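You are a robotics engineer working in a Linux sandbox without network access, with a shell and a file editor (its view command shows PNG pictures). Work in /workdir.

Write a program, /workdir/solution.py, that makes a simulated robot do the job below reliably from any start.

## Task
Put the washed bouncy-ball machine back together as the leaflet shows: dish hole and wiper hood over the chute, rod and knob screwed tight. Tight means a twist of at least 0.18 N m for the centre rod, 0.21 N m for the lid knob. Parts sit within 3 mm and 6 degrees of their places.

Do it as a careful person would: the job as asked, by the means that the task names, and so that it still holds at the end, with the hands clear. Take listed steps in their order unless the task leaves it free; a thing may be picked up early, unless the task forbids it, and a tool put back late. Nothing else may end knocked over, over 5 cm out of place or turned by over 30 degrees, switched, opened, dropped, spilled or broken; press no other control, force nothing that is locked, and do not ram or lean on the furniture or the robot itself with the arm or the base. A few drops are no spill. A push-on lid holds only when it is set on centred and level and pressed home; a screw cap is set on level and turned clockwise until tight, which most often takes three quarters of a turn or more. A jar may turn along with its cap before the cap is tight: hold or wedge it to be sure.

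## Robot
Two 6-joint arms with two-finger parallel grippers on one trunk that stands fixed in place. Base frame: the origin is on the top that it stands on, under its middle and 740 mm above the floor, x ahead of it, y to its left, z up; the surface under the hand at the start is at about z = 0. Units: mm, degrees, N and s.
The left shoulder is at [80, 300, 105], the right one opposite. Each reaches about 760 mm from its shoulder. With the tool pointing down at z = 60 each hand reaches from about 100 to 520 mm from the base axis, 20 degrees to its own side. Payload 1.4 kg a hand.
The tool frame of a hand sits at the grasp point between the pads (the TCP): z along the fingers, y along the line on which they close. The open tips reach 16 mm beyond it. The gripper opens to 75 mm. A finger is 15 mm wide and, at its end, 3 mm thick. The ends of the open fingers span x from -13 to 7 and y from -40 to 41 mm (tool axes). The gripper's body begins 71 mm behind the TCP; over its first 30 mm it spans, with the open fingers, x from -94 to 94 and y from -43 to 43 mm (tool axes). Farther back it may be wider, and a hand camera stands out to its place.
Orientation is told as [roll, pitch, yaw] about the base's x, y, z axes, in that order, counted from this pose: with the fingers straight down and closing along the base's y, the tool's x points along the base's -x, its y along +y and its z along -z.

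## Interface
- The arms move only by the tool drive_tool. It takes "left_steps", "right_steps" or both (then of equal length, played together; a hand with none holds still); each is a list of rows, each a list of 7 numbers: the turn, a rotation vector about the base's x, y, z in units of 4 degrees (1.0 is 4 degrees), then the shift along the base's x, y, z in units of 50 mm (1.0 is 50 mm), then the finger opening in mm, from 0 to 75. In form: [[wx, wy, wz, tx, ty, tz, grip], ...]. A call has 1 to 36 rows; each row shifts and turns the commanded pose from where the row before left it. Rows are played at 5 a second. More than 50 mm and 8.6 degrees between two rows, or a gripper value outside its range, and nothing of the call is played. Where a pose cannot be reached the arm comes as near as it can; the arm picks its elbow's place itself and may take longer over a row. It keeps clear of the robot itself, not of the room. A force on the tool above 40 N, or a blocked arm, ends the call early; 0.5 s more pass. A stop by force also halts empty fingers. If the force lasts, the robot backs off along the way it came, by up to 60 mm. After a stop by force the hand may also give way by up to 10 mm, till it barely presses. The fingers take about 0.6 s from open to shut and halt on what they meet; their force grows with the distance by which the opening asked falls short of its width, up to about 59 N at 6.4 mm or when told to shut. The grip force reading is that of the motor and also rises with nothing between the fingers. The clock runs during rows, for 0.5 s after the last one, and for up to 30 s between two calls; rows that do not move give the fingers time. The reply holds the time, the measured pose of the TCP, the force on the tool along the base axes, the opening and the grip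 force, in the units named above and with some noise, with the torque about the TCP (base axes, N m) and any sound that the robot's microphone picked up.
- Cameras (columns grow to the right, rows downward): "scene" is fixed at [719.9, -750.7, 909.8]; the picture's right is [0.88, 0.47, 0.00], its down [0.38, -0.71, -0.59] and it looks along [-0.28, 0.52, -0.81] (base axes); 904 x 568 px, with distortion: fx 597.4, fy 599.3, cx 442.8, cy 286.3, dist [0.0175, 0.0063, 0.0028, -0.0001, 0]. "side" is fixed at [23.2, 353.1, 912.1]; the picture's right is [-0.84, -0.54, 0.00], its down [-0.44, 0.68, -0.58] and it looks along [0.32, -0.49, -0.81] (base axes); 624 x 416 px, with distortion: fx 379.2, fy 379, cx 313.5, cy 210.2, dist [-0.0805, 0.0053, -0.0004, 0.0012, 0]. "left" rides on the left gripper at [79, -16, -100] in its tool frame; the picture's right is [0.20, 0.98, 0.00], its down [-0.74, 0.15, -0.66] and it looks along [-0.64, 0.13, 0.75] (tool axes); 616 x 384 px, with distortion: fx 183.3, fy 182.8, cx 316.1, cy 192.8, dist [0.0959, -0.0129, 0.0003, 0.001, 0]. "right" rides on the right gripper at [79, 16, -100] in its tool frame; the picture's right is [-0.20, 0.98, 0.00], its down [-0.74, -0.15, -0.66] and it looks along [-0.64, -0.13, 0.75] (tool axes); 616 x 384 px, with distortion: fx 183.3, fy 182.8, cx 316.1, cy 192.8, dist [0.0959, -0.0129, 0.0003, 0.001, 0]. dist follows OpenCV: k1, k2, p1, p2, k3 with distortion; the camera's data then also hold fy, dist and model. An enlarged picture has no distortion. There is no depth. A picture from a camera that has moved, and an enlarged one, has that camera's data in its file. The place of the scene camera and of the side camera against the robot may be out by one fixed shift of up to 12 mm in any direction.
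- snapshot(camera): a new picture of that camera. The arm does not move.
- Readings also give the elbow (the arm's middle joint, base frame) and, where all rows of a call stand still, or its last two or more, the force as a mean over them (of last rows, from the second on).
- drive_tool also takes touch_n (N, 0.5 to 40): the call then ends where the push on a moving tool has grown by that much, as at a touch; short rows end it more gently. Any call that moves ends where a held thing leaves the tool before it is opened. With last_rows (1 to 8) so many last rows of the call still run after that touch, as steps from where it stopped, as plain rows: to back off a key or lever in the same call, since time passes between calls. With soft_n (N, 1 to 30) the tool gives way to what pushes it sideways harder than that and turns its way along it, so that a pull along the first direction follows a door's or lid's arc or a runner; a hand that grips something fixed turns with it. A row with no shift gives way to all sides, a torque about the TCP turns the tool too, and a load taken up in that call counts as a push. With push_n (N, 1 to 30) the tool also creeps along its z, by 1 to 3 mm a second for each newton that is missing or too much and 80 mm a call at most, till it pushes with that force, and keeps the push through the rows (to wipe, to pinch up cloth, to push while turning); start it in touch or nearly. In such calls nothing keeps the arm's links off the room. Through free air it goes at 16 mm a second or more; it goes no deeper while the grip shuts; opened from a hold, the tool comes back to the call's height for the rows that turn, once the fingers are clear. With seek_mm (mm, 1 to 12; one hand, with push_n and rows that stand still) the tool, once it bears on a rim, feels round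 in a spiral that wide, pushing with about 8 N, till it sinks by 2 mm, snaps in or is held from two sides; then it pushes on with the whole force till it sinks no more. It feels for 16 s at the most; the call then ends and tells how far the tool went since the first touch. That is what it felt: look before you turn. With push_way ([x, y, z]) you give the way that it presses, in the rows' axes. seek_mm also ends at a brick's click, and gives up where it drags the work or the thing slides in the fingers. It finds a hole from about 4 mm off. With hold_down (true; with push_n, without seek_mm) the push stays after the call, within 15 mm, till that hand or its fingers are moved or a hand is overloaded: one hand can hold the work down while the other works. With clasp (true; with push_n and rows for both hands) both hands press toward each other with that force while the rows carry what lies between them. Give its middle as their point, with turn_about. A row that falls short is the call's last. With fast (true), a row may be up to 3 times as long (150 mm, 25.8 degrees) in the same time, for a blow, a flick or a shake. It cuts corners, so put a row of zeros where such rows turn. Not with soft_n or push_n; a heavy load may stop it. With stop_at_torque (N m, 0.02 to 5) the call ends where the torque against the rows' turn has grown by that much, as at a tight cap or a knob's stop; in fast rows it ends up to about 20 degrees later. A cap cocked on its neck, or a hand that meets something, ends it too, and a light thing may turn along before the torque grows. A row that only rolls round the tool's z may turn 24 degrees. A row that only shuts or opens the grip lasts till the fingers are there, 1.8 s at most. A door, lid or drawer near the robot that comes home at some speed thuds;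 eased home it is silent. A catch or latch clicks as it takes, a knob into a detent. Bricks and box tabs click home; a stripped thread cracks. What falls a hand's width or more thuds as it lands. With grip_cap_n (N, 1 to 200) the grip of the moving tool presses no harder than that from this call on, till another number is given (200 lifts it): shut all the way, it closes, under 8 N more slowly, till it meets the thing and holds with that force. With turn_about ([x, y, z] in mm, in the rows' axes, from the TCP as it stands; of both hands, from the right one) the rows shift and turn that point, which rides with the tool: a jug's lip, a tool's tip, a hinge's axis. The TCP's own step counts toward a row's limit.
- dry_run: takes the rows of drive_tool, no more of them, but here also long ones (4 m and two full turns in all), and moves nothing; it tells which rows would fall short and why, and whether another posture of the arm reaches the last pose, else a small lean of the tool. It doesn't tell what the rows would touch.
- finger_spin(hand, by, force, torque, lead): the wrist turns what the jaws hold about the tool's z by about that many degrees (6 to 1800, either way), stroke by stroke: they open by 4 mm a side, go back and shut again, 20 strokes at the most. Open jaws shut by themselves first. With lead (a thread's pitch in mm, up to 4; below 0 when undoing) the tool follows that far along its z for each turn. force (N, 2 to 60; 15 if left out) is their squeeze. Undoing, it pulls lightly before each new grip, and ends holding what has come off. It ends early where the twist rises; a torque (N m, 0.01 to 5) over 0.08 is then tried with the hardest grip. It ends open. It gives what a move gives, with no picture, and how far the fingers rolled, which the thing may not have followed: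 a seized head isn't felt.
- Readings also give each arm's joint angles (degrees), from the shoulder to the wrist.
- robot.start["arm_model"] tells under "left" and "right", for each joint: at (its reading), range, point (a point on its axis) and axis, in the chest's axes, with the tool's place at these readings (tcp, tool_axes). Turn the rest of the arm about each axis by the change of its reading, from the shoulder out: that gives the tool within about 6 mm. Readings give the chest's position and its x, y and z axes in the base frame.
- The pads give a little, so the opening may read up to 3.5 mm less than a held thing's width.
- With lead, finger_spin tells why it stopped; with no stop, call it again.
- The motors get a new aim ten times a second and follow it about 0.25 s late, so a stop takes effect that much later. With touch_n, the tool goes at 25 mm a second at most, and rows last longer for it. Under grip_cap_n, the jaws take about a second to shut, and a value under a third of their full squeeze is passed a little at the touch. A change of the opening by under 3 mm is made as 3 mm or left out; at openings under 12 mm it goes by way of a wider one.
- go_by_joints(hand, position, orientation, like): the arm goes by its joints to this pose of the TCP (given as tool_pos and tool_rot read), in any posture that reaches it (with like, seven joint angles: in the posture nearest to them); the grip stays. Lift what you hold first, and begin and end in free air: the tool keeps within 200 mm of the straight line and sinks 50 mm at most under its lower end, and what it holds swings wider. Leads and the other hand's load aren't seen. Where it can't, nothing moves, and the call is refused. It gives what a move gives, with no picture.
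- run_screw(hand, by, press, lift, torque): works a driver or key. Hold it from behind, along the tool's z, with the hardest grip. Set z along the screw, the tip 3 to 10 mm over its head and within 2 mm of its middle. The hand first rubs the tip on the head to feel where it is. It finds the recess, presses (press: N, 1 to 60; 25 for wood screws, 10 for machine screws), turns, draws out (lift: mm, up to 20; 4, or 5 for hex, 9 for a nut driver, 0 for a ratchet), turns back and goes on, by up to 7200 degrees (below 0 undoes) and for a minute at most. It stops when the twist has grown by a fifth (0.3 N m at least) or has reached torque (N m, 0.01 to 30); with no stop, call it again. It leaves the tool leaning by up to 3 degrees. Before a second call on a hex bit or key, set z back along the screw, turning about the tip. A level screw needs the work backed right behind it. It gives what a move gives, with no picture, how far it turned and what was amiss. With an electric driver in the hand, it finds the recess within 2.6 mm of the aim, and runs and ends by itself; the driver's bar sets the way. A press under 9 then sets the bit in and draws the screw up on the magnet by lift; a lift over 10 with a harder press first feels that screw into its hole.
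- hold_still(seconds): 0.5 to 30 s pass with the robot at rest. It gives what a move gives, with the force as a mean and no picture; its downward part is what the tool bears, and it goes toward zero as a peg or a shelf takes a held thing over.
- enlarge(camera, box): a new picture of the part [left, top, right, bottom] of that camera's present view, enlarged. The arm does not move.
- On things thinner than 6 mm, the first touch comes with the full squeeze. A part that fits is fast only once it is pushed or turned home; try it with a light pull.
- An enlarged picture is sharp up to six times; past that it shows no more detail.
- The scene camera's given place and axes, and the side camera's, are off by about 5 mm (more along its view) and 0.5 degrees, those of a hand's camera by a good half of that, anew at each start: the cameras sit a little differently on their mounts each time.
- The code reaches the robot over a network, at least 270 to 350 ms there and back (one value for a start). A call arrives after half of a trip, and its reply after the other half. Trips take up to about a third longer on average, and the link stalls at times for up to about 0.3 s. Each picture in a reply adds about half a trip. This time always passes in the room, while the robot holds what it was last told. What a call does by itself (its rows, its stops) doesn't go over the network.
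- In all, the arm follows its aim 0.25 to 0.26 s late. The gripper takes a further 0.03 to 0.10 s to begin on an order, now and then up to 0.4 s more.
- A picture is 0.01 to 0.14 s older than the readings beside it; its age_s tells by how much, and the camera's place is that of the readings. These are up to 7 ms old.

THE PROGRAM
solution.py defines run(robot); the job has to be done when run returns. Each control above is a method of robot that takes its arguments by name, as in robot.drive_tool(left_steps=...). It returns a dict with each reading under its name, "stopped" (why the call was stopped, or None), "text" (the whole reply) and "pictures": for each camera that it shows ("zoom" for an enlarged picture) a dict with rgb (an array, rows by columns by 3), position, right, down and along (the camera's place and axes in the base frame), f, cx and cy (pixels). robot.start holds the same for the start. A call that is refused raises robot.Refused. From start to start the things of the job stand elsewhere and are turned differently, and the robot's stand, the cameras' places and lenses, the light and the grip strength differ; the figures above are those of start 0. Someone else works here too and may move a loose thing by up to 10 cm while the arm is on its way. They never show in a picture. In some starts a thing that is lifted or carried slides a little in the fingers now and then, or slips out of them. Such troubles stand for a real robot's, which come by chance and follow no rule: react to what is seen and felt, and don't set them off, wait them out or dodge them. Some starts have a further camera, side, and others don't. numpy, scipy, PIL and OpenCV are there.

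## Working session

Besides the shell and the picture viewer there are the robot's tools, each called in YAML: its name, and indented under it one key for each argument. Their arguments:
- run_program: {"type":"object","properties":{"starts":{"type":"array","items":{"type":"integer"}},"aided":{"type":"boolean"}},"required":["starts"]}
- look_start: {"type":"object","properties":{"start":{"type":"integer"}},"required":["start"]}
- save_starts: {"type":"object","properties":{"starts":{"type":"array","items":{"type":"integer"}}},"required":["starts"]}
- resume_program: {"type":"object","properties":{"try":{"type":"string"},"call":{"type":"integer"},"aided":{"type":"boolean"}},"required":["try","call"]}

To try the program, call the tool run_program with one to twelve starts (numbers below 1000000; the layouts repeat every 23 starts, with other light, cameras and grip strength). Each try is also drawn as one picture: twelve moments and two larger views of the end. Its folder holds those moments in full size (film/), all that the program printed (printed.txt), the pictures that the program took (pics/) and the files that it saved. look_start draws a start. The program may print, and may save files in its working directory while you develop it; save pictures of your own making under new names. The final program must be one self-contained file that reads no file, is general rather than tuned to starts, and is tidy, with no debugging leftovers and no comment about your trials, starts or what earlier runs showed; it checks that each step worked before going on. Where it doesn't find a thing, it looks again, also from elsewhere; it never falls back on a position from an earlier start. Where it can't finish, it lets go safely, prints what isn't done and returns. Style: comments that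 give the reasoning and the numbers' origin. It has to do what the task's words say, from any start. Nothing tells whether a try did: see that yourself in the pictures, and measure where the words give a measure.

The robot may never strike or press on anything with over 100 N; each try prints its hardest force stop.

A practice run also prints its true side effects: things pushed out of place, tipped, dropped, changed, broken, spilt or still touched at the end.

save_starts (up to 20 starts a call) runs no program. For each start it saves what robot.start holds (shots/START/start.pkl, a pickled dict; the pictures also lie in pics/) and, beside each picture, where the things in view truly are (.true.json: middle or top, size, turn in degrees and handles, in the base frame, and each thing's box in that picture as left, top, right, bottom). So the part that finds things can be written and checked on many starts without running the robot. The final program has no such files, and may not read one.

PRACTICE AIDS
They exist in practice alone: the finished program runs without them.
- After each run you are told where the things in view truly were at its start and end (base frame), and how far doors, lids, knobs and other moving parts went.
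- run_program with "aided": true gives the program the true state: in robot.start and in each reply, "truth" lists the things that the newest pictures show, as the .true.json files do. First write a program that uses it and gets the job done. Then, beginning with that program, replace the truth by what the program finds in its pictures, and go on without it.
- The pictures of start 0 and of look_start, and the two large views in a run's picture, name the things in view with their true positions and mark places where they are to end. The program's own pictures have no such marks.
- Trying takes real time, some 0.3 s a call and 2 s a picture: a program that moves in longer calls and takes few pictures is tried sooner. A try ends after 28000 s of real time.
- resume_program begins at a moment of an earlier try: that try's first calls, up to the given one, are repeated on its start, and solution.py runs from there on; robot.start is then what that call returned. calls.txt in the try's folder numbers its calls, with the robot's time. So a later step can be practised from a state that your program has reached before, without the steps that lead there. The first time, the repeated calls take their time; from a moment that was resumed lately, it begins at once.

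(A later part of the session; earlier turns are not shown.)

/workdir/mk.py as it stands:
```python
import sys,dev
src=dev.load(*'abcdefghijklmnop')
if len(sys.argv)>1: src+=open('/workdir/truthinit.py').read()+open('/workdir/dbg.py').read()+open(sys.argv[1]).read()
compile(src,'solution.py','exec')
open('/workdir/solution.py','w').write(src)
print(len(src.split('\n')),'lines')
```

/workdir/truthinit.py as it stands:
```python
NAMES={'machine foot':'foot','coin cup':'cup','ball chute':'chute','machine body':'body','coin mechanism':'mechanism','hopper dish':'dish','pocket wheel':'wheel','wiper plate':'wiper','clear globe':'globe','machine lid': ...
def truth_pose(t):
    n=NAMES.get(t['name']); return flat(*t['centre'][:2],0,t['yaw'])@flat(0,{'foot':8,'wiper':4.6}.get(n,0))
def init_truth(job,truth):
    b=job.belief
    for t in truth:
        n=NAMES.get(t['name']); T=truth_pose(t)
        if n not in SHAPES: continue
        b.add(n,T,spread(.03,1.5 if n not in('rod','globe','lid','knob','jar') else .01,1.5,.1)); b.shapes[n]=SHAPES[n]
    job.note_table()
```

```bash
cd /workdir; for s in 161 156 154; do echo "=== $s"; grep -E "== LEG|TROUBLE|>> sway|BELIEF" runs/031_start$s/log.txt | sed -E 's/ see #([0-9]+) ([a-z+]+) ([0-9.]+s) ([a-z]+[!?]* [0-9.]+\/[0-9]+).*TRUE/ #\1 \2 \3 \4 TRUE/' | cut -c1-170; done
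```

```text
=== 161
== LEG #79 cup right g 186 lean -10 low 22 w 27.8 cost 4.0 seat 11s
 #96 right 0.6s foot 0.75/584 TRUE [ 21.5 -19.9 188.1] yaw 5 tilt 29 (#96) BELIEF [ 14.6 -12.8 191.1   0.5  19.8  23.6]
 #101 right+scene+side 2.3s cup 0.91/347 TRUE [-2.8  2.3 31.1] yaw -1 tilt 2 (#101) BELIEF [-3.2  2.  30.9 -0.3 -1.4  1.1]
 #104 right 0.8s cup 0.78/372 TRUE [ 1.3  1.1 14.1] yaw -1 tilt 0 (#104) BELIEF [ 1.   1.2 14.5 -0.3  0.   0. ]
 #106 right 0.7s cup 0.80/366 TRUE [ 0.4  0.6 12.1] yaw 0 tilt 1 (#106) BELIEF [ 0.4  0.8 12.  -0.1  0.1  0.2]
>> sway #110 cup   
 #112 right 0.7s cup 0.78/327 TRUE [ 0.9 -0.3  0.1] yaw 0 tilt 0 (#112) BELIEF [ 1.5 -0.   0.6  0.3  0.1 -1.5]
== LEG #117 chute right g 53 lean 36 low 21 w 38 cost 1.5 seat 0s
 #133 right 0.3s foot 0.74/371 TRUE [-43.3  13.6 173.5] yaw 0 tilt 10 (#133) BELIEF [-45.8  15.5 173.8   0.6   3.6   9.6]
 #138 right+scene+side 2.7s chut 0.84/302 TRUE [-1.3  0.8 31.5] yaw -1 tilt 0 (#138) BELIEF [-0.9  1.8 31.9 -0.3 -0.2  0.1]
 #141 right 1.0s chut 0.87/302 TRUE [ 2.2  0.4 11.5] yaw -1 tilt 0 (#141) BELIEF [ 2.6  1.3 11.8 -0.4  0.  -0.5]
 #143 right 0.6s chut 0.87/305 TRUE [-0.4 -1.  11.5] yaw -1 tilt 0 (#143) BELIEF [-0.4  0.3 11.7 -0.2  0.1 -0. ]
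>> sway #147 chute   
 #149 right 0.7s chut 0.88/257 TRUE [ 0.1 -1.9  0.5] yaw 0 tilt 0 (#149) BELIEF [-0.3 -1.3  0.5  0.4 -0.3  0.2]
== LEG #154 body left g 22 lean 28 low 76 w 3.4 cost 6.4 [132. -84. -60.] 1s
== LEG #184 body right g 52 lean 52 low 76 w 3.4 cost 1.6 seat 0s
 #201 scene 0.1s foot 0.79/554 TRUE [ 29.6 -27.4 171. ] yaw 1 tilt 1 (#201) BELIEF [ 27.9 -28.  170.9   0.7   0.4   0.4]
 #206 right+scene+side 2.8s body 0.95/138 TRUE [  3.4   0.6 166. ] yaw 0 tilt 1 (#206) BELIEF [  2.   -1.2 164.4   0.5  -1.3  -0. ]
 #209 right 0.5s body 0.95/133 TRUE [ 0.2  0.1 42. ] yaw 0 tilt 0 (#209) BELIEF [ 0.3  0.1 41.7 -0.1  0.4 -0.1]
 #211 right+scene+side 2.2s body 0.95/133 TRUE [ 0.2  0.1 42. ] yaw 0 tilt 0 (#211) BELIEF [-0.2  0.2 41.   0.   0.2 -0.1]
 #213 right 0.5s body 0.95/133 TRUE [ 0.2  0.1 38. ] yaw 0 tilt 0 (#213) BELIEF [-0.   0.4 37.1  0.   0.3 -0.1]
 #215 right+scene+side 1.7s body 0.95/132 TRUE [ 0.2  0.1 38. ] yaw 0 tilt 0 (#215) BELIEF [-0.1  0.2 36.8  0.1  0.1 -0.1]
 #221 right 0.5s body 0.95/136 TRUE [ 1.6 -0.4 18. ] yaw -1 tilt 0 (#221) BELIEF [ 0.7  0.4 17.4 -0.2  0.2  0.1]
>> sway #226 body   
 #228 right 0.6s body 0.95/136 TRUE [0.2 0.1 0. ] yaw 0 tilt 0 (#228) BELIEF [ 1.3  0.4 -0.3 -0.2 -0.1 -0.2]
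== LEG #233 mechanism right g 42 lean 10 low 39 w 12.1 cost 3.9 seat 0s
 #247 right 0.3s foot 0.75/220 TRUE [ 26.2 -15.1 141. ] yaw 1 tilt 20 (#247) BELIEF [ 19.9 -11.3 144.5  -0.2   8.4  18.5]
 #252 right+scene+side 3.6s mech 0.70/357 TRUE [-1.9 -0.6 78. ] yaw 0 tilt 0 (#252) BELIEF [-2.1  0.4 78.4  0.2  0.1  0. ]
 #255 right 1.1s mech 0.76/359 TRUE [-0.2  0.3 63. ] yaw -1 tilt 0 (#255) BELIEF [ 0.4  0.4 62.9  0.1  0.1 -0.1]
>> sway #258 mechanism   
 #262 right+scene+side 2.9s mech 0.73/356 TRUE [-0.2  0.3 56. ] yaw -1 tilt 0 (#262) BELIEF [-0.5  0.6 56.3 -0.  -0.   0.2]
 #266 right+scene+side 3.6s mech 0.70/354 TRUE [ 0.3 -0.6 69. ] yaw -1 tilt 0 (#266) BELIEF [ 0.2  0.3 68.8 -0.2 -0.2  0.2]
 #270 right+scene+side 3.0s mech 0.72/354 TRUE [-0.2  0.3 60. ] yaw -1 tilt 0 (#270) BELIEF [-0.2  0.8 60.1 -0.1 -0.1  0.1]
 #274 right+scene+side 2.6s mech 0.74/356 TRUE [ 0.3 -0.6 62. ] yaw -1 tilt 0 (#274) BELIEF [ 0.2  0.1 62.1 -0.1 -0.1  0.1]
>> sway #289 mechanism   
 #293 right+scene+side 2.9s mech 0.74/270 TRUE [ 0.3 -0.6  0. ] yaw 0 tilt 0 (#293) BELIEF [-0.2  0.1  0.  -0.   0.4  0.2]
=== 156
== LEG #48 cup right g 33 lean -10 low 24 w 56 cost 1.2 seat 5s
 #66 right 0.7s foot 0.67/611 TRUE [ 20.  -66.  174.1] yaw 3 tilt 30 (#66) BELIEF [ 17.3 -56.4 176.6   0.2  28.8   8.9]
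 #71 right+scene+side 2.6s cup 0.82/312 TRUE [ 0.   4.  30.1] yaw -1 tilt 1 (#71) BELIEF [-0.1  4.  29.7 -1.1  0.8  0.9]
 #74 right 0.6s cup 0.85/319 TRUE [-0.  -1.  14.1] yaw 0 tilt 0 (#74) BELIEF [-0.3 -1.2 13.6  0.3 -0.2  0.1]
 #76 right 0.7s cup 0.86/316 TRUE [-1.   0.  13.1] yaw 0 tilt 0 (#76) BELIEF [-0.6 -0.1 13.2  0.1 -0.3  0. ]
>> sway #80 cup   
 #82 right 0.7s cup 0.83/320 TRUE [0.  0.  0.1] yaw 0 tilt 0 (#82) BELIEF [-0.2  0.2 -0.2  0.1  0.7 -0.4]
== LEG #87 chute right g 17 lean -20 low 12 w 38 cost 7.2 [360. -60.  30.] 2s
== LEG #112 chute right g 24 lean 44 low 12 w 38 cost 2.3 seat 0s
 #129 right 0.6s foot 0.73/445 TRUE [ 13.  -44.4 173.5] yaw 1 tilt 10 (#129) BELIEF [ 14.  -47.3 174.8   0.6  -9.9  -3.1]
 #134 right+scene+side 3.2s chut 0.70/246 TRUE [ 2.  -0.4 26.5] yaw -1 tilt 0 (#134) BELIEF [ 2.  -0.3 26.9 -0.6 -0.3 -0. ]
 #137 right 0.9s chut 0.73/247 TRUE [ 0.   0.6 13.5] yaw 0 tilt 1 (#137) BELIEF [ 0.2  0.9 13.7 -0.1  0.3  0.4]
 #139 right 0.7s chut 0.72/247 TRUE [-1.   0.6 12.5] yaw 0 tilt 0 (#139) BELIEF [-1.3  1.1 12.5  0.3  0.3  0.3]
 #141 right 0.9s chut 0.73/247 TRUE [ 1.  -0.4 11.5] yaw 0 tilt 0 (#141) BELIEF [ 1.  -0.3 12.3 -0.1 -0.3  0.2]
>> sway #145 chute   
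 #147 right 0.8s chut 0.86/203 TRUE [-1.  -0.4  0.5] yaw 0 tilt 0 (#147) BELIEF [-0.6 -0.8  0.4  0.1 -0.   0. ]
== LEG #152 body right g 50 lean 36 low 76 w 3.4 cost 6.1 [ 468.   12. -120.] 2s
== LEG #178 body right g 14 lean 36 low 76 w 3.4 cost 1.0 seat 0s
 #194 scene 0.1s foot 0.81/490 TRUE [ 13. -81. 166.] yaw -1 tilt 2 (#194) BELIEF [ 15.4 -80.1 167.3  -0.6   0.5  -1.8]
 #199 right+scene+side 3.5s body 0.82/468 TRUE [  1.   1. 166.] yaw 0 tilt 1 (#199) BELIEF [  1.8   0.3 166.3  -0.4  -0.3  -0.7]
 #202 right 1.4s body 0.83/458 TRUE [-1. -1. 38.] yaw 0 tilt 0 (#202) BELIEF [-1.1 -0.8 37.7  0.2  0.3  0.4]
 #204 right 1.2s body 0.84/458 TRUE [-0. -2. 38.] yaw 0 tilt 0 (#204) BELIEF [ 0.1 -1.6 37.5  0.2 -0.1  0.1]
 #206 right 0.9s body 0.83/458 TRUE [-0. -1. 38.] yaw 0 tilt 0 (#206) BELIEF [ 0.1 -0.3 37.3  0.1  0.1  0.1]
 #212 right 1.2s body 0.85/438 TRUE [ 0.  1. 17.] yaw 0 tilt 0 (#212) BELIEF [ 0.6  0.9 16.9 -0.2  0.  -0.1]
>> sway #217 body   
 #219 right 1.4s body 0.86/425 TRUE [0. 0. 0.] yaw 0 tilt 0 (#219) BELIEF [ 0.1 -0.3 -0.   0.2 -0.2  0.1]
== LEG #224 mechanism left g 35 lean 44 low 39 w 12.1 cost 1.8 seat 0s
 #242 left 0.3s foot 0.68/269 TRUE [-117.   -44.2  140. ] yaw 0 tilt 10 (#242) BELIEF [-121.9  -44.8  142.2    0.3   -3.1    9.7]
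 #247 left+scene+side 4.0s mech 0.60/293 TRUE [-1.   3.8 82. ] yaw 1 tilt 0 (#247) BELIEF [-0.8  3.8 82.2  0.6 -0.   0.4]
 #250 left 1.1s mech 0.67/294 TRUE [-0.  -0.2 60. ] yaw 0 tilt 0 (#250) BELIEF [-2.2 -0.5 61.7 -0.2  0.3 -1.2]
 #252 left+scene+side 2.3s mech 0.57/293 TRUE [-0.  -0.2 60. ] yaw 0 tilt 0 (#252) BELIEF [-0.4 -0.2 60.2 -0.1 -0.2 -0. ]
>> sway #265 mechanism   
 #269 left+scene+side 3.0s mech 0.60/206 TRUE [-1.  -1.2 10. ] yaw 0 tilt 1 (#269) BELIEF [-0.5 -0.6 10.6 -0.1  0.3  0.4]
=== 154
== LEG #40 cup left g 32 lean -20 low 24 w 56 cost 1.1 seat 8s
!! TROUBLE in pick: Trouble("the cup doesn't stand as it seemed to")
== LEG #57 cup left g 47 lean -20 low 24 w 56 cost 1.1 seat 0s
 #73 left 0.6s foot 0.64/487 TRUE [  3.5  -0.  192.1] yaw -1 tilt 20 (#73) BELIEF [ -4.2  -5.9 193.4   0.8  -8.9  17.6]
 #78 left+scene+side 2.6s cup 0.50/156 TRUE [-1.9  4.  34.1] yaw -1 tilt 2 (#78) BELIEF [-3.5  3.  34.  -0.7 -1.6  1. ]
 #81 left 0.7s cup 0.76/184 TRUE [ 0.5  0.5 12.1] yaw 0 tilt 0 (#81) BELIEF [-0.4  0.1 12.4 -0.2  0.1 -0.3]
>> sway #85 cup   
 #87 left 0.6s cup 0.77/214 TRUE [1.5 0.3 0.1] yaw 0 tilt 0 (#87) BELIEF [ 0.4 -0.7  1.  -0.4 -1.5  0.1]
== LEG #92 chute right g 9 lean 44 low 12 w 38 cost 10.2 [ 420. -336.    0.] 2s
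== LEG #124 chute right g 64 lean 0 low 17 w 38 cost 5.1 seat 2s
 #141 right 0.9s foot 0.73/490 TRUE [-58.1  98.6 183.5] yaw 1 tilt 23 (#141) BELIEF [-56.   94.5 186.3  -0.1 -17.5  -9.3]
 #146 right+scene+side 2.2s chut 0.82/213 TRUE [-2.  -3.7 30.5] yaw 1 tilt 4 (#146) BELIEF [-1.5 -5.3 30.2  0.9 -3.9  0. ]
 #149 right 0.4s chut 0.80/260 TRUE [1.  1.9 8.5] yaw 0 tilt 1 (#149) BELIEF [1.6 1.9 8.6 0.2 0.7 0.4]
 #151 right 0.5s chut 0.80/260 TRUE [ 0.8  0.9 10.5] yaw 0 tilt 0 (#151) BELIEF [ 1.2  1.2 10.3 -0.1  0.1  0. ]
 #153 right 0.8s chut 0.77/249 TRUE [-1.5 -0.7 13.5] yaw 0 tilt 0 (#153) BELIEF [-0.7 -0.6 13.6 -0.1 -0.1 -0.1]
>> sway #157 chute   
 #159 right 0.5s chut 0.82/231 TRUE [-0.3  0.1  0.5] yaw 0 tilt 1 (#159) BELIEF [-0.3  0.1  1.2 -0.2  0.2 -0.1]
== LEG #164 body left g 50 lean 36 low 76 w 3.4 cost 1.3 seat 0s
 #180 scene 0.1s foot 0.69/652 TRUE [154.5  56.1 164. ] yaw 0 tilt 1 (#180) BELIEF [151.2  56.5 165.9  -0.2   0.4  -0.6]
 #184 left+scene 2.8s body 0.84/430 TRUE [  6.5  -0.  167. ] yaw 0 tilt 1 (#184) BELIEF [  6.1  -0.1 166.7   0.8  -0.8  -0.2]
 #187 left 1.0s body 0.87/425 TRUE [ 1.7  1.8 36. ] yaw -1 tilt 1 (#187) BELIEF [ 1.5  1.4 35.1 -0.3 -0.1 -0.6]
 #189 left 1.2s body 0.87/424 TRUE [ 1.6  0.9 37. ] yaw -1 tilt 0 (#189) BELIEF [ 0.8  0.3 36.4 -0.2 -0.2 -0. ]
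 #195 left 1.2s body 0.87/414 TRUE [ 1.6  0.9 19. ] yaw -1 tilt 0 (#195) BELIEF [ 0.5  0.2 18.1 -0.2 -0.3  0.3]
>> sway #200 body   
 #202 left 1.2s body 0.87/414 TRUE [-0.6  0.2  0. ] yaw -1 tilt 0 (#202) BELIEF [-0.5 -0.3 -0.1 -0.  -0.1  0. ]
== LEG #207 mechanism left g 45 lean 36 low 39 w 12.1 cost 1.0 seat 0s
 #226 left 0.3s foot 0.77/102 TRUE [101.   66.6 124. ] yaw 0 tilt 1 (#226) BELIEF [100.8  67.6 124.7   0.7  -0.7   0.4]
 #230 left+scene 2.3s mech 0.70/325 TRUE [ 0.4  3.1 81. ] yaw -1 tilt 0 (#230) BELIEF [ 1.7  3.3 81.3 -0.7 -0.3 -0.4]
 #233 left 0.9s mech 0.69/329 TRUE [-2.1  0.5 57. ] yaw 0 tilt 1 (#233) BELIEF [-0.6  0.7 57.5 -0.2  0.4 -0.3]
 #235 left 1.0s mech 0.70/329 TRUE [ 0.7 -1.  62. ] yaw 0 tilt 0 (#235) BELIEF [ 1.4 -0.5 62.   0.   0.   0.2]
 #237 left 1.0s mech 0.69/329 TRUE [ 0.7 -1.  61. ] yaw 0 tilt 0 (#237) BELIEF [ 1.2 -0.6 61.   0.1  0.   0.2]
 #239 left 0.9s mech 0.70/326 TRUE [ 0.5 -2.  63. ] yaw 0 tilt 0 (#239) BELIEF [ 1.3 -1.7 63.4  0.2 -0.2  0.2]
 #241 left 1.0s mech 0.68/327 TRUE [ 0.1  1.1 57. ] yaw 0 tilt 0 (#241) BELIEF [ 1.2  0.9 57.   0.2  0.1  0. ]
>> sway #256 mechanism   
 #258 left 0.7s mech 0.68/120 TRUE [-0.1  0.2  0. ] yaw 0 tilt 0 (#258) BELIEF [ 0.6  0.1  0.3  0.2 -0.5  0.2]
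```

```bash
cd /workdir; ls runs/031_start156/o | tail -12 | tr '\n' ' '; python3 - <<'EOF'
import cv2,numpy as np
ims=[cv2.imread('/workdir/runs/031_start156/o/0269%s.jpg'%s) for s in ('','a','b')]
h=480; ims=[cv2.resize(i,(int(i.shape[1]*h/i.shape[0]),h)) for i in ims]
cv2.imwrite('/workdir/view/a.png',np.hstack(ims))
EOF
awk '/see #252/,/see #269/' runs/031_start156/log.txt | cut -c1-150
```

```text
0243.jpg 0247.jpg 0247a.jpg 0247b.jpg 0250.jpg 0252.jpg 0252a.jpg 0252b.jpg 0269.jpg 0269a.jpg 0269b.jpg 0274.jpg  see #252 left+scene+side 2.3s mech 0.57/293; foot 0.71/109; cup 0.88/43; chut 0.84/97; body 0.79/303 TRUE [-0.  -0.2 60. ] yaw 0 tilt 0 (#252) BELIEF
  #253 t629 driv l n3  [250.7, -208.8, 176.3] F [3.1, -6.8, 1.9] M [0.09, 0.07, -0.06] w 11.9  
  #254 t631 driv l n3  [251.5, -209.1, 172.0] F [0.8, -2.7, -0.9] M [0.03, 0.0, 0.02] w 11.9  
  #255 t632 driv l n3  [251.6, -208.5, 168.9] F [0.4, -1.9, -0.2] M [0.1, 0.06, -0.03] w 11.9  
  #256 t634 driv l n3  [251.8, -208.6, 163.5] F [1.4, -3.4, -0.5] M [0.04, 0.03, 0.01] w 11.9  
  #257 t635 driv l n3  [251.5, -208.7, 159.0] F [1.9, -2.4, -1.2] M [0.03, 0.05, 0.02] w 11.9  
  #258 t637 driv l n3  [251.2, -208.7, 153.7] F [1.5, -2.5, -0.2] M [0.05, 0.02, 0.0] w 11.9  
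  #259 t638 driv l n3  [251.6, -208.5, 149.1] F [2.3, -2.8, -1.4] M [0.0, 0.05, -0.01] w 11.9  
  #260 t640 driv l n3  [250.9, -209.3, 145.7] F [1.3, -3.3, -1.4] M [0.06, 0.04, 0.0] w 11.9  
  #261 t641 driv l n3  [251.3, -209.3, 140.2] F [1.7, -3.1, -0.7] M [0.06, 0.11, 0.02] w 11.9  
  #262 t643 driv l n3  [251.4, -209.6, 137.8] F [-2.1, 4.7, -3.0] M [0.07, 0.04, -0.01] w 11.9  
  #263 t644 driv l n3  [250.7, -209.7, 135.3] F [0.7, -2.0, -1.2] M [0.08, 0.07, 0.0] w 11.9  
  #264 t646 driv l n3  [250.6, -209.3, 132.8] F [1.8, -2.2, 0.1] M [0.05, 0.05, 0.01] w 11.9  
  #265 t647 driv l n3  [250.6, -209.4, 131.5] F [1.8, -1.3, 0.1] M [0.03, 0.06, 0.03] w 11.9  
>> sway #265 mechanism   
  #266 t654 driv l n28  [251.2, -207.8, 130.2] F [-0.9, -0.1, -2.1] M [-0.01, 0.02, 0.03] w 11.9  
 see #269 left+scene+side 3.0s mech 0.60/206; foot 0.74/51; cup 0.00/0; chut 0.81/134; body 0.81/176 TRUE [-1.  -1.2 10. ] yaw 0 tilt 1 (#269) BELIEF 
```

View /workdir/view/a.png

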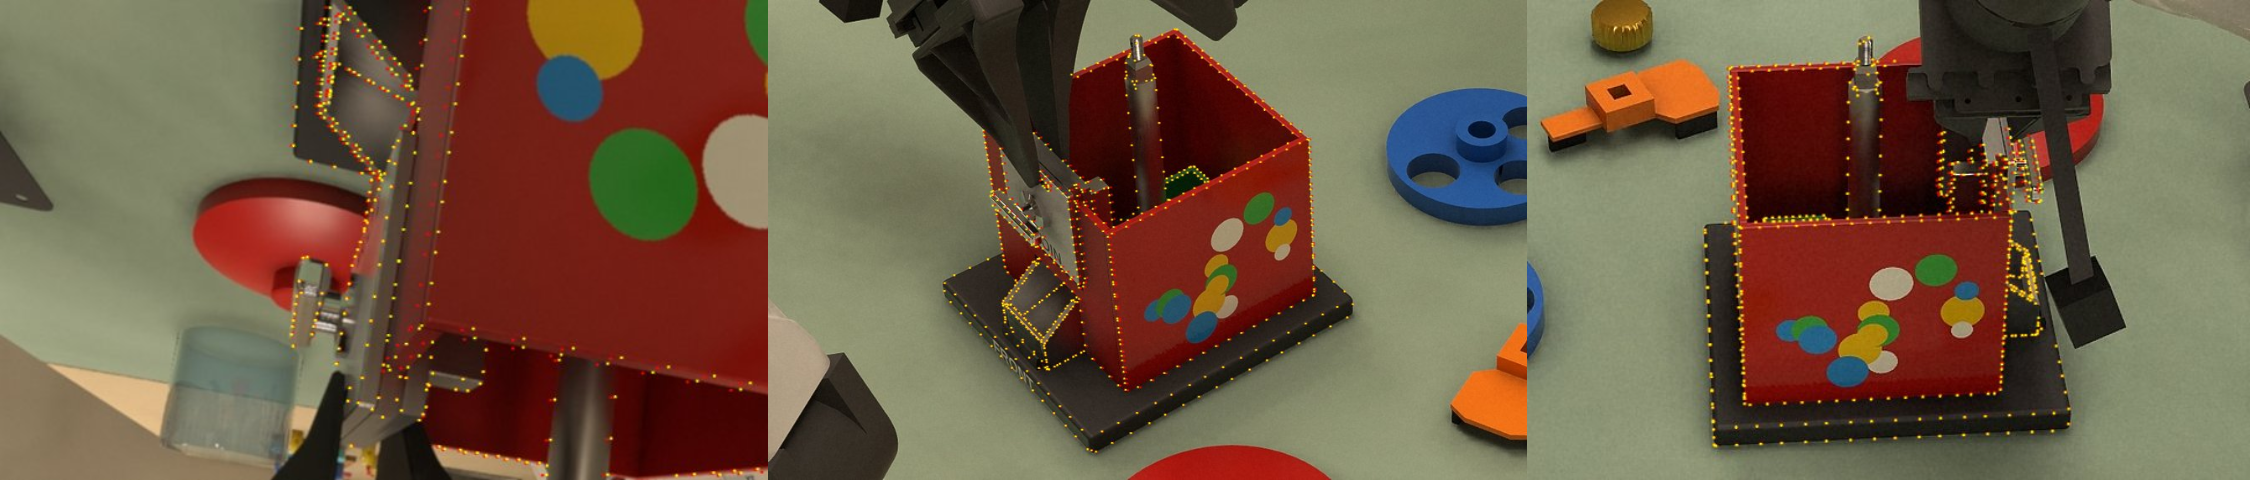

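```bash
cd /workdir; python3 mk.py prog_full.py
```

```text
2675 lines
```

run_program:
  starts: [163,164,165,166,167,168,169,170,171,172,173,174]

```text
start 163: the program ran to its end; ended at 2950 s after 1071 calls; force stops 0; side effects: none; picture: runs/032_start163/film.png
truly, at the start (base frame, mm): machine foot middle [273.0, -15.0, 82.0], turned -87.0 degrees; coin cup middle [490.0, 99.0, 18.0], turned 145.0 degrees; ball chute middle [96.0, 38.0, 17.0], turned -170.0 degrees; machine body middle [453.0, -37.0, 50.0], turned 20.0 degrees; coin mechanism middle [325.0, 120.0, 27.0], turned -83.0 degrees; hopper dish middle [481.0, 304.0, 19.0], turned 138.0 degrees; pocket wheel middle [57.0, -135.0, 12.0], turned -100.0 degrees; wiper plate middle [289.0, -215.0, 12.0], turned 85.0 degrees; clear globe middle [468.0, -377.0, 50.0], turned -83.0 degrees; machine lid middle [247.0, -363.0, 16.0], turned -98.0 degrees; centre rod middle [516.0, -277.0, 58.0], turned -99.0 degrees; lid knob middle [327.0, -120.0, 10.0], turned -88.0 degrees; ball machine leaflet middle [658.0, -251.0, 133.0], turned -92.0 degrees; sealed jar of bouncy balls middle [670.0, 380.0, 61.0], turned -90.0 degrees
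truly, at the end (base frame, mm): machine foot middle [273.0, -15.0, 82.0], turned -87.0 degrees; coin cup middle [310.0, -12.0, 30.0], turned -87.0 degrees; ball chute middle [235.0, -17.0, 29.0], turned -87.0 degrees; machine body middle [281.0, -14.0, 62.0], turned -87.0 degrees; coin mechanism middle [226.0, -18.0, 83.0], turned -87.0 degrees; hopper dish middle [281.0, -15.0, 124.0], turned -87.0 degrees; pocket wheel middle [281.0, -15.0, 128.0], turned -87.0 degrees; wiper plate middle [276.0, -14.0, 141.0], turned -93.0 degrees; clear globe middle [281.0, -15.0, 181.0], turned 43.0 degrees; machine lid middle [281.0, -15.0, 240.0], turned 41.0 degrees; centre rod middle [281.0, -14.0, 211.0], turned 140.0 degrees; lid knob middle [281.0, -14.0, 265.0], turned -36.0 degrees
The rod holds a twist of 0.60 N m.
The knob holds a twist of 0.60 N m.
The machine is together, with rod and knob tight.

start 164: the program ran to its end; ended at 2800 s after 1032 calls; force stops 0; side effects: none; picture: runs/032_start164/film.png
truly, at the start (base frame, mm): machine foot middle [380.0, 84.0, 82.0], turned 90.0 degrees; coin cup middle [149.0, 33.0, 18.0], turned 16.0 degrees; ball chute middle [162.0, 136.0, 17.0], turned -118.0 degrees; machine body middle [363.0, 371.0, 50.0], turned -124.0 degrees; coin mechanism middle [194.0, 309.0, 27.0], turned -30.0 degrees; hopper dish middle [160.0, 440.0, 19.0], turned -162.0 degrees; pocket wheel middle [254.0, -79.0, 12.0], turned -68.0 degrees; wiper plate middle [400.0, -217.0, 12.0], turned -84.0 degrees; clear globe middle [435.0, -406.0, 50.0], turned -87.0 degrees; machine lid middle [247.0, -278.0, 16.0], turned -162.0 degrees; centre rod middle [487.0, -138.0, 58.0], turned -72.0 degrees; lid knob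 middle [409.0, -96.0, 10.0], turned 152.0 degrees; ball machine leaflet middle [653.0, -186.0, 133.0], turned -88.0 degrees; sealed jar of bouncy balls middle [670.0, 480.0, 61.0], turned -90.0 degrees
truly, at the end (base frame, mm): machine foot middle [380.0, 84.0, 82.0], turned 89.0 degrees; coin cup middle [342.0, 84.0, 30.0], turned -91.0 degrees; ball chute middle [417.0, 83.0, 29.0], turned 89.0 degrees; machine body middle [372.0, 83.0, 62.0], turned 89.0 degrees; coin mechanism middle [427.0, 83.0, 83.0], turned 90.0 degrees; hopper dish middle [372.0, 84.0, 124.0], turned 89.0 degrees; pocket wheel middle [372.0, 84.0, 128.0], turned 89.0 degrees; wiper plate middle [376.0, 83.0, 142.0], turned 85.0 degrees; clear globe middle [372.0, 84.0, 181.0], turned 68.0 degrees; machine lid middle [371.0, 84.0, 240.0], turned -130.0 degrees; centre rod middle [372.0, 84.0, 211.0], turned 129.0 degrees; lid knob middle [372.0, 84.0, 265.0], turned 153.0 degrees
The rod holds a twist of 0.60 N m.
The knob holds a twist of 0.60 N m.
The machine is together, with rod and knob tight.

start 165: the program ran to its end; ended at 2641 s after 1011 calls; force stops 0; side effects: none; picture: runs/032_start165/film.png
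truly, at the start (base frame, mm): machine foot middle [378.0, -178.0, 82.0], turned -178.0 degrees; coin cup middle [256.0, -84.0, 18.0], turned -62.0 degrees; ball chute middle [534.0, -189.0, 17.0], turned 0.0 degrees; machine body middle [470.0, 186.0, 50.0], turned 134.0 degrees; coin mechanism middle [218.0, -179.0, 27.0], turned -145.0 degrees; hopper dish middle [249.0, 68.0, 19.0], turned -128.0 degrees; pocket wheel middle [272.0, -367.0, 12.0], turned 170.0 degrees; wiper plate middle [396.0, -343.0, 12.0], turned -94.0 degrees; clear globe middle [475.0, -574.0, 50.0], turned 168.0 degrees; machine lid middle [95.0, -511.0, 16.0], turned -44.0 degrees; centre rod middle [450.0, -469.0, 58.0], turned -107.0 degrees; lid knob middle [442.0, -27.0, 10.0], turned -139.0 degrees; sealed jar of bouncy balls middle [670.0, 180.0, 61.0], turned -90.0 degrees; ball machine leaflet middle [662.0, -523.0, 133.0], turned -91.0 degrees; red tape gun middle [229.0, 654.0, 29.0], turned 10.0 degrees
truly, at the end (base frame, mm): machine foot middle [378.0, -178.0, 82.0], turned -178.0 degrees; coin cup middle [379.0, -215.0, 30.0], turned -178.0 degrees; ball chute middle [377.0, -141.0, 29.0], turned -178.0 degrees; machine body middle [378.0, -186.0, 62.0], turned -179.0 degrees; coin mechanism middle [377.0, -131.0, 83.0], turned -178.0 degrees; hopper dish middle [378.0, -186.0, 124.0], turned -178.0 degrees; pocket wheel middle [379.0, -187.0, 128.0], turned -178.0 degrees; wiper plate middle [379.0, -182.0, 142.0], turned 177.0 degrees; clear globe middle [378.0, -186.0, 181.0], turned -84.0 degrees; machine lid middle [379.0, -187.0, 240.0], turned 111.0 degrees; centre rod middle [378.0, -186.0, 211.0], turned 166.0 degrees; lid knob middle [378.0, -186.0,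 265.0], turned -106.0 degrees; red tape gun middle [229.0, 654.0, 29.0], turned 10.0 degrees
The rod holds a twist of 0.60 N m.
The knob holds a twist of 0.60 N m.
The machine is together, with rod and knob tight.

start 166: the program ran to its end; ended at 2552 s after 896 calls; force stops 0; side effects: none; picture: runs/032_start166/film.png
truly, at the start (base frame, mm): machine foot middle [298.0, -83.0, 82.0], turned -179.0 degrees; coin cup middle [180.0, -179.0, 18.0], turned -22.0 degrees; ball chute middle [437.0, 145.0, 17.0], turned -107.0 degrees; machine body middle [601.0, -53.0, 50.0], turned -131.0 degrees; coin mechanism middle [449.0, -106.0, 27.0], turned -130.0 degrees; hopper dish middle [182.0, 123.0, 19.0], turned 180.0 degrees; pocket wheel middle [222.0, -358.0, 12.0], turned -154.0 degrees; wiper plate middle [441.0, -219.0, 12.0], turned 159.0 degrees; clear globe middle [333.0, -604.0, 50.0], turned -156.0 degrees; machine lid middle [83.0, -545.0, 16.0], turned 23.0 degrees; centre rod middle [482.0, -415.0, 58.0], turned -52.0 degrees; lid knob middle [505.0, -354.0, 10.0], turned 169.0 degrees; sealed jar of bouncy balls middle [670.0, 180.0, 61.0], turned -90.0 degrees; ball machine leaflet middle [657.0, -487.0, 133.0], turned -91.0 degrees; red tape gun middle [229.0, 654.0, 29.0], turned 10.0 degrees
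truly, at the end (base frame, mm): machine foot middle [297.0, -82.0, 82.0], turned -180.0 degrees; ball chute middle [297.0, -44.0, 29.0], turned -179.0 degrees; machine body middle [297.0, -90.0, 62.0], turned -180.0 degrees; coin mechanism middle [297.0, -35.0, 83.0], turned -180.0 degrees; hopper dish middle [297.0, -91.0, 124.0], turned -180.0 degrees; pocket wheel middle [297.0, -90.0, 128.0], turned -180.0 degrees; wiper plate middle [298.0, -86.0, 142.0], turned 176.0 degrees; clear globe middle [297.0, -91.0, 181.0], turned -20.0 degrees; machine lid middle [297.0, -91.0, 240.0], turned 171.0 degrees; centre rod middle [297.0, -90.0, 211.0], turned -138.0 degrees; lid knob middle [297.0, -90.0, 265.0], turned -143.0 degrees; red tape gun middle [229.0, 654.0, 29.0], turned 10.0 degrees
The rod holds a twist of 0.52 N m.
The knob holds a twist of 0.60 N m.
The machine is together, with rod and knob tight.

start 167: the program ran to its end; ended at 2834 s after 1032 calls; force stops 0; side effects: none; picture: runs/032_start167/film.png
truly, at the start (base frame, mm): machine foot middle [303.0, 58.0, 82.0], turned -87.0 degrees; coin cup middle [137.0, 122.0, 18.0], turned 174.0 degrees; ball chute middle [532.0, 310.0, 17.0], turned -105.0 degrees; machine body middle [306.0, 466.0, 50.0], turned -174.0 degrees; coin mechanism middle [514.0, -109.0, 27.0], turned -114.0 degrees; hopper dish middle [234.0, 300.0, 19.0], turned -179.0 degrees; pocket wheel middle [288.0, -110.0, 12.0], turned 57.0 degrees; wiper plate middle [420.0, -136.0, 12.0], turned -2.0 degrees; clear globe middle [429.0, -380.0, 50.0], turned 95.0 degrees; machine lid middle [255.0, -363.0, 16.0], turned -94.0 degrees; centre rod middle [392.0, -269.0, 58.0], turned -81.0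 degrees; lid knob middle [438.0, 134.0, 10.0], turned -51.0 degrees; ball machine leaflet middle [654.0, -240.0, 133.0], turned -90.0 degrees; sealed jar of bouncy balls middle [670.0, 430.0, 61.0], turned -90.0 degrees
truly, at the end (base frame, mm): machine foot middle [303.0, 58.0, 82.0], turned -87.0 degrees; coin cup middle [339.0, 60.0, 30.0], turned -87.0 degrees; ball chute middle [265.0, 56.0, 29.0], turned -87.0 degrees; machine body middle [310.0, 59.0, 62.0], turned -87.0 degrees; coin mechanism middle [256.0, 55.0, 83.0], turned -86.0 degrees; hopper dish middle [310.0, 59.0, 124.0], turned -87.0 degrees; pocket wheel middle [310.0, 58.0, 128.0], turned -87.0 degrees; wiper plate middle [306.0, 59.0, 142.0], turned -91.0 degrees; clear globe middle [310.0, 59.0, 181.0], turned -129.0 degrees; machine lid middle [311.0, 59.0, 240.0], turned 36.0 degrees; centre rod middle [311.0, 59.0, 211.0], turned -166.0 degrees; lid knob middle [311.0, 59.0, 265.0], turned -15.0 degrees
The rod holds a twist of 0.60 N m.
The knob holds a twist of 0.32 N m.
The machine is together, with rod and knob tight.

start 168: the program ran to its end; ended at 3472 s after 1242 calls; force stops 0; side effects: none; picture: runs/032_start168/film.png
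truly, at the start (base frame, mm): machine foot middle [305.0, 215.0, 82.0], turned -3.0 degrees; coin cup middle [366.0, 579.0, 18.0], turned 35.0 degrees; ball chute middle [342.0, 58.0, 17.0], turned 157.0 degrees; machine body middle [616.0, 289.0, 50.0], turned 179.0 degrees; coin mechanism middle [109.0, 149.0, 27.0], turned -77.0 degrees; hopper dish middle [289.0, 398.0, 19.0], turned 11.0 degrees; pocket wheel middle [151.0, 10.0, 12.0], turned 179.0 degrees; wiper plate middle [349.0, -75.0, 12.0], turned -12.0 degrees; clear globe middle [342.0, -262.0, 50.0], turned -22.0 degrees; machine lid middle [138.0, -164.0, 16.0], turned -176.0 degrees; centre rod middle [471.0, 21.0, 58.0], turned -65.0 degrees; lid knob middle [481.0, 72.0, 10.0], turned 104.0 degrees; ball machine leaflet middle [642.0, -107.0, 133.0], turned -93.0 degrees; sealed jar of bouncy balls middle [670.0, 580.0, 61.0], turned -90.0 degrees
truly, at the end (base frame, mm): machine foot middle [324.0, 233.0, 82.0], turned -71.0 degrees; coin cup middle [359.0, 245.0, 30.0], turned 108.0 degrees; ball chute middle [288.0, 221.0, 29.0], turned -72.0 degrees; machine body middle [332.0, 236.0, 62.0], turned -71.0 degrees; coin mechanism middle [280.0, 218.0, 83.0], turned -71.0 degrees; hopper dish middle [331.0, 236.0, 124.0], turned -71.0 degrees; pocket wheel middle [331.0, 236.0, 128.0], turned -71.0 degrees; wiper plate middle [327.0, 234.0, 142.0], turned -76.0 degrees; clear globe middle [331.0, 236.0, 181.0], turned 45.0 degrees; machine lid middle [332.0, 236.0, 240.0], turned -107.0 degrees; centre rod middle [332.0, 236.0, 211.0], turned -160.0 degrees; lid knob middle [332.0, 236.0, 265.0], turned 104.0 degrees
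The rod holds a twist of 0.45 N m.
The knob holds a twist of 0.47 N m.
The machine is together, with rod and knob tight.

start 169: the program ran to its end; ended at 3064 s after 1108 calls; force stops 0; side effects: none; picture: runs/032_start169/film.png
truly, at the start (base frame, mm): machine foot middle [300.0, -160.0, 82.0], turned 76.0 degrees; coin cup middle [155.0, -79.0, 18.0], turned 95.0 degrees; ball chute middle [547.0, -32.0, 17.0], turned -100.0 degrees; machine body middle [360.0, 65.0, 50.0], turned -133.0 degrees; coin mechanism middle [491.0, 142.0, 27.0], turned -71.0 degrees; hopper dish middle [157.0, 56.0, 19.0], turned 29.0 degrees; pocket wheel middle [317.0, -365.0, 12.0], turned 116.0 degrees; wiper plate middle [538.0, -137.0, 12.0], turned 109.0 degrees; clear globe middle [389.0, -597.0, 50.0], turned -167.0 degrees; machine lid middle [122.0, -500.0, 16.0], turned 86.0 degrees; centre rod middle [427.0, -387.0, 58.0], turned -106.0 degrees; lid knob middle [450.0, -164.0, 10.0], turned 2.0 degrees; ball machine leaflet middle [624.0, -399.0, 133.0], turned -90.0 degrees; sealed jar of bouncy balls middle [670.0, 280.0, 61.0], turned -90.0 degrees
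truly, at the end (base frame, mm): machine foot middle [300.0, -160.0, 82.0], turned 76.0 degrees; coin cup middle [264.0, -151.0, 30.0], turned -105.0 degrees; ball chute middle [336.0, -169.0, 29.0], turned 76.0 degrees; machine body middle [292.0, -158.0, 62.0], turned 76.0 degrees; coin mechanism middle [345.0, -172.0, 83.0], turned 76.0 degrees; hopper dish middle [292.0, -158.0, 124.0], turned 76.0 degrees; pocket wheel middle [292.0, -159.0, 128.0], turned 76.0 degrees; wiper plate middle [296.0, -160.0, 142.0], turned 71.0 degrees; clear globe middle [293.0, -159.0, 181.0], turned -38.0 degrees; machine lid middle [292.0, -158.0, 240.0], turned 139.0 degrees; centre rod middle [292.0, -158.0, 211.0], turned 170.0 degrees; lid knob middle [292.0, -158.0, 265.0], turned -57.0 degrees
The rod holds a twist of 0.60 N m.
The knob holds a twist of 0.60 N m.
The machine is together, with rod and knob tight.

start 170: the program ran to its end; ended at 2701 s after 1001 calls; force stops 0; side effects: none; picture: runs/032_start170/film.png
truly, at the start (base frame, mm): machine foot middle [311.0, 57.0, 82.0], turned -96.0 degrees; coin cup middle [250.0, 354.0, 18.0], turned 73.0 degrees; ball chute middle [210.0, 189.0, 17.0], turned -10.0 degrees; machine body middle [547.0, 163.0, 50.0], turned -147.0 degrees; coin mechanism middle [307.0, 217.0, 27.0], turned -136.0 degrees; hopper dish middle [469.0, 432.0, 19.0], turned -47.0 degrees; pocket wheel middle [113.0, -120.0, 12.0], turned 163.0 degrees; wiper plate middle [285.0, -95.0, 12.0], turned 90.0 degrees; clear globe middle [410.0, -247.0, 50.0], turned -5.0 degrees; machine lid middle [240.0, -322.0, 16.0], turned 96.0 degrees; centre rod middle [493.0, -126.0, 58.0], turned -73.0 degrees;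 lid knob middle [511.0, -177.0, 10.0], turned -72.0 degrees; ball machine leaflet middle [656.0, -186.0, 133.0], turned -93.0 degrees; sealed jar of bouncy balls middle [670.0, 480.0, 61.0], turned -90.0 degrees
truly, at the end (base frame, mm): machine foot middle [311.0, 57.0, 82.0], turned -96.0 degrees; coin cup middle [348.0, 53.0, 30.0], turned 84.0 degrees; ball chute middle [274.0, 61.0, 29.0], turned -96.0 degrees; machine body middle [319.0, 57.0, 62.0], turned -96.0 degrees; coin mechanism middle [264.0, 62.0, 83.0], turned -96.0 degrees; hopper dish middle [319.0, 56.0, 124.0], turned -96.0 degrees; pocket wheel middle [320.0, 56.0, 128.0], turned -96.0 degrees; wiper plate middle [315.0, 57.0, 141.0], turned -102.0 degrees; clear globe middle [320.0, 56.0, 181.0], turned 24.0 degrees; machine lid middle [319.0, 55.0, 240.0], turned 75.0 degrees; centre rod middle [319.0, 56.0, 211.0], turned 110.0 degrees; lid knob middle [319.0, 56.0, 265.0], turned -26.0 degrees
The rod holds a twist of 0.60 N m.
The knob holds a twist of 0.60 N m.
The machine is together, with rod and knob tight.

start 171: the program ran to its end; ended at 2813 s after 1020 calls; force stops 0; side effects: none; picture: runs/032_start171/film.png
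truly, at the start (base frame, mm): machine foot middle [308.0, -35.0, 82.0], turned -91.0 degrees; coin cup middle [128.0, -79.0, 18.0], turned 149.0 degrees; ball chute middle [187.0, 82.0, 17.0], turned 68.0 degrees; machine body middle [433.0, 383.0, 50.0], turned -151.0 degrees; coin mechanism middle [387.0, -160.0, 27.0], turned 29.0 degrees; hopper dish middle [256.0, 315.0, 19.0], turned 65.0 degrees; pocket wheel middle [200.0, -202.0, 12.0], turned 61.0 degrees; wiper plate middle [458.0, -57.0, 12.0], turned -101.0 degrees; clear globe middle [380.0, -345.0, 50.0], turned -97.0 degrees; machine lid middle [202.0, -371.0, 16.0], turned 152.0 degrees; centre rod middle [398.0, -229.0, 58.0], turned -90.0 degrees; lid knob middle [522.0, 52.0, 10.0], turned -74.0 degrees; ball machine leaflet middle [651.0, -257.0, 133.0], turned -87.0 degrees; sealed jar of bouncy balls middle [670.0, 380.0, 61.0], turned -90.0 degrees
truly, at the end (base frame, mm): machine foot middle [308.0, -34.0, 82.0], turned -92.0 degrees; coin cup middle [344.0, -35.0, 30.0], turned 88.0 degrees; ball chute middle [270.0, -33.0, 29.0], turned -92.0 degrees; machine body middle [316.0, -35.0, 62.0], turned -92.0 degrees; coin mechanism middle [261.0, -33.0, 83.0], turned -92.0 degrees; hopper dish middle [316.0, -35.0, 124.0], turned -92.0 degrees; pocket wheel middle [316.0, -35.0, 128.0], turned -91.0 degrees; wiper plate middle [311.0, -34.0, 142.0], turned -97.0 degrees; clear globe middle [316.0, -35.0, 181.0], turned 23.0 degrees; machine lid middle [316.0, -34.0, 240.0], turned 159.0 degrees; centre rod middle [316.0, -35.0, 211.0], turned 129.0 degrees; lid knob middle [316.0, -35.0, 265.0], turned -30.0 degrees
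The rod holds a twist of 0.51 N m.
The knob holds a twist of 0.30 N m.
The machine is together, with rod and knob tight.

start 172: the program ran to its end; ended at 3220 s after 1128 calls; force stops 0; side effects: none; picture: runs/032_start172/film.png
truly, at the start (base frame, mm): machine foot middle [312.0, -179.0, 82.0], turned 20.0 degrees; coin cup middle [139.0, -109.0, 18.0], turned 62.0 degrees; ball chute middle [336.0, 70.0, 17.0], turned 14.0 degrees; machine body middle [490.0, 75.0, 50.0], turned -130.0 degrees; coin mechanism middle [529.0, -101.0, 27.0], turned 2.0 degrees; hopper dish middle [154.0, 110.0, 19.0], turned 61.0 degrees; pocket wheel middle [258.0, -413.0, 12.0], turned -96.0 degrees; wiper plate middle [457.0, -612.0, 12.0], turned 83.0 degrees; clear globe middle [329.0, -643.0, 50.0], turned -6.0 degrees; machine lid middle [147.0, -572.0, 16.0], turned 88.0 degrees; centre rod middle [461.0, -492.0, 58.0], turned -110.0 degrees; lid knob middle [387.0, -356.0, 10.0], turned -178.0 degrees; sealed jar of bouncy balls middle [670.0, 180.0, 61.0], turned -90.0 degrees; ball machine leaflet middle [657.0, -502.0, 133.0], turned -90.0 degrees; red tape gun middle [229.0, 654.0, 29.0], turned 10.0 degrees
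truly, at the end (base frame, mm): machine foot middle [308.0, -119.0, 82.0], turned 29.0 degrees; coin cup middle [291.0, -87.0, 30.0], turned -151.0 degrees; ball chute middle [326.0, -152.0, 29.0], turned 29.0 degrees; machine body middle [304.0, -112.0, 62.0], turned 29.0 degrees; coin mechanism middle [331.0, -160.0, 83.0], turned 29.0 degrees; hopper dish middle [305.0, -113.0, 124.0], turned 29.0 degrees; pocket wheel middle [305.0, -112.0, 128.0], turned 29.0 degrees; wiper plate middle [306.0, -116.0, 142.0], turned 25.0 degrees; clear globe middle [304.0, -113.0, 181.0], turned 107.0 degrees; machine lid middle [304.0, -113.0, 240.0], turned -140.0 degrees; centre rod middle [304.0, -112.0, 211.0], turned 144.0 degrees; lid knob middle [304.0, -112.0, 265.0], turned -173.0 degrees; red tape gun middle [229.0, 654.0, 29.0], turned 10.0 degrees
The rod holds a twist of 0.60 N m.
The knob holds a twist of 0.33 N m.
The machine is together, with rod and knob tight.

start 173: the program ran to its end; ended at 2800 s after 992 calls; force stops 0; side effects: none; picture: runs/032_start173/film.png
truly, at the start (base frame, mm): machine foot middle [337.0, -86.0, 82.0], turned -90.0 degrees; coin cup middle [361.0, 104.0, 18.0], turned 154.0 degrees; ball chute middle [275.0, 91.0, 17.0], turned 74.0 degrees; machine body middle [522.0, -58.0, 50.0], turned -95.0 degrees; coin mechanism middle [96.0, 107.0, 27.0], turned 82.0 degrees; hopper dish middle [253.0, 255.0, 19.0], turned 96.0 degrees; pocket wheel middle [245.0, -344.0, 12.0], turned 60.0 degrees; wiper plate middle [424.0, -236.0, 12.0], turned 137.0 degrees; clear globe middle [465.0, -459.0, 50.0], turned -165.0 degrees; machine lid middle [158.0, -530.0, 16.0], turned 48.0 degrees; centre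 rod middle [518.0, -256.0, 58.0], turned -81.0 degrees; lid knob middle [322.0, -467.0, 10.0], turned -136.0 degrees; ball machine leaflet middle [659.0, -393.0, 133.0], turned -91.0 degrees; sealed jar of bouncy balls middle [670.0, 280.0, 61.0], turned -90.0 degrees
truly, at the end (base frame, mm): machine foot middle [311.0, -80.0, 82.0], turned 0.0 degrees; coin cup middle [311.0, -44.0, 30.0], turned 180.0 degrees; ball chute middle [311.0, -118.0, 29.0], turned 0.0 degrees; machine body middle [311.0, -73.0, 62.0], turned 0.0 degrees; coin mechanism middle [311.0, -128.0, 83.0], turned 0.0 degrees; hopper dish middle [311.0, -72.0, 124.0], turned 0.0 degrees; pocket wheel middle [311.0, -72.0, 128.0], turned -1.0 degrees; wiper plate middle [311.0, -77.0, 142.0], turned -5.0 degrees; clear globe middle [311.0, -72.0, 181.0], turned -63.0 degrees; machine lid middle [311.0, -72.0, 240.0], turned -173.0 degrees; centre rod middle [311.0, -72.0, 211.0], turned -153.0 degrees; lid knob middle [311.0, -72.0, 265.0], turned -127.0 degrees
The rod holds a twist of 0.60 N m.
The knob holds a twist of 0.29 N m.
The machine is together, with rod and knob tight.

start 174: the program ran to its end; ended at 3522 s after 1301 calls; force stops 0; side effects: none; picture: runs/032_start174/film.png
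truly, at the start (base frame, mm): machine foot middle [233.0, 350.0, 82.0], turned 92.0 degrees; coin cup middle [195.0, 212.0, 18.0], turned 135.0 degrees; ball chute middle [377.0, 509.0, 17.0], turned -87.0 degrees; machine body middle [501.0, 352.0, 50.0], turned -168.0 degrees; coin mechanism middle [363.0, 317.0, 27.0], turned -106.0 degrees; hopper dish middle [90.0, 562.0, 19.0], turned 35.0 degrees; pocket wheel middle [208.0, 70.0, 12.0], turned 95.0 degrees; wiper plate middle [329.0, 195.0, 12.0], turned -119.0 degrees; clear globe middle [355.0, -151.0, 50.0], turned -177.0 degrees; machine lid middle [154.0, -105.0, 16.0], turned 65.0 degrees; centre rod middle [438.0, 70.0, 58.0], turned -97.0 degrees; lid knob middle [303.0, 90.0, 10.0], turned -43.0 degrees; ball machine leaflet middle [596.0, -7.0, 133.0], turned -89.0 degrees; red toy fish middle [270.0, -615.0, 20.0], turned -65.0 degrees
truly, at the end (base frame, mm): machine foot middle [264.0, 398.0, 82.0], turned 146.0 degrees; coin cup middle [244.0, 367.0, 30.0], turned -35.0 degrees; ball chute middle [286.0, 429.0, 29.0], turned 146.0 degrees; machine body middle [260.0, 391.0, 62.0], turned 146.0 degrees; coin mechanism middle [291.0, 436.0, 83.0], turned 146.0 degrees; hopper dish middle [260.0, 391.0, 124.0], turned 146.0 degrees; pocket wheel middle [260.0, 391.0, 128.0], turned 146.0 degrees; wiper plate middle [263.0, 395.0, 142.0], turned 142.0 degrees; clear globe middle [260.0, 391.0, 181.0], turned -51.0 degrees; machine lid middle [261.0, 391.0, 240.0], turned -171.0 degrees; centre rod middle [260.0, 391.0, 211.0], turned 172.0 degrees; lid knob middle [260.0, 391.0, 265.0], turned 65.0 degrees; red toy fish middle [270.0, -615.0, 20.0], turned -65.0 degrees
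The rod holds a twist of 0.48 N m.
The knob holds a twist of 0.26 N m.
The machine is together, with rod and knob tight.
```

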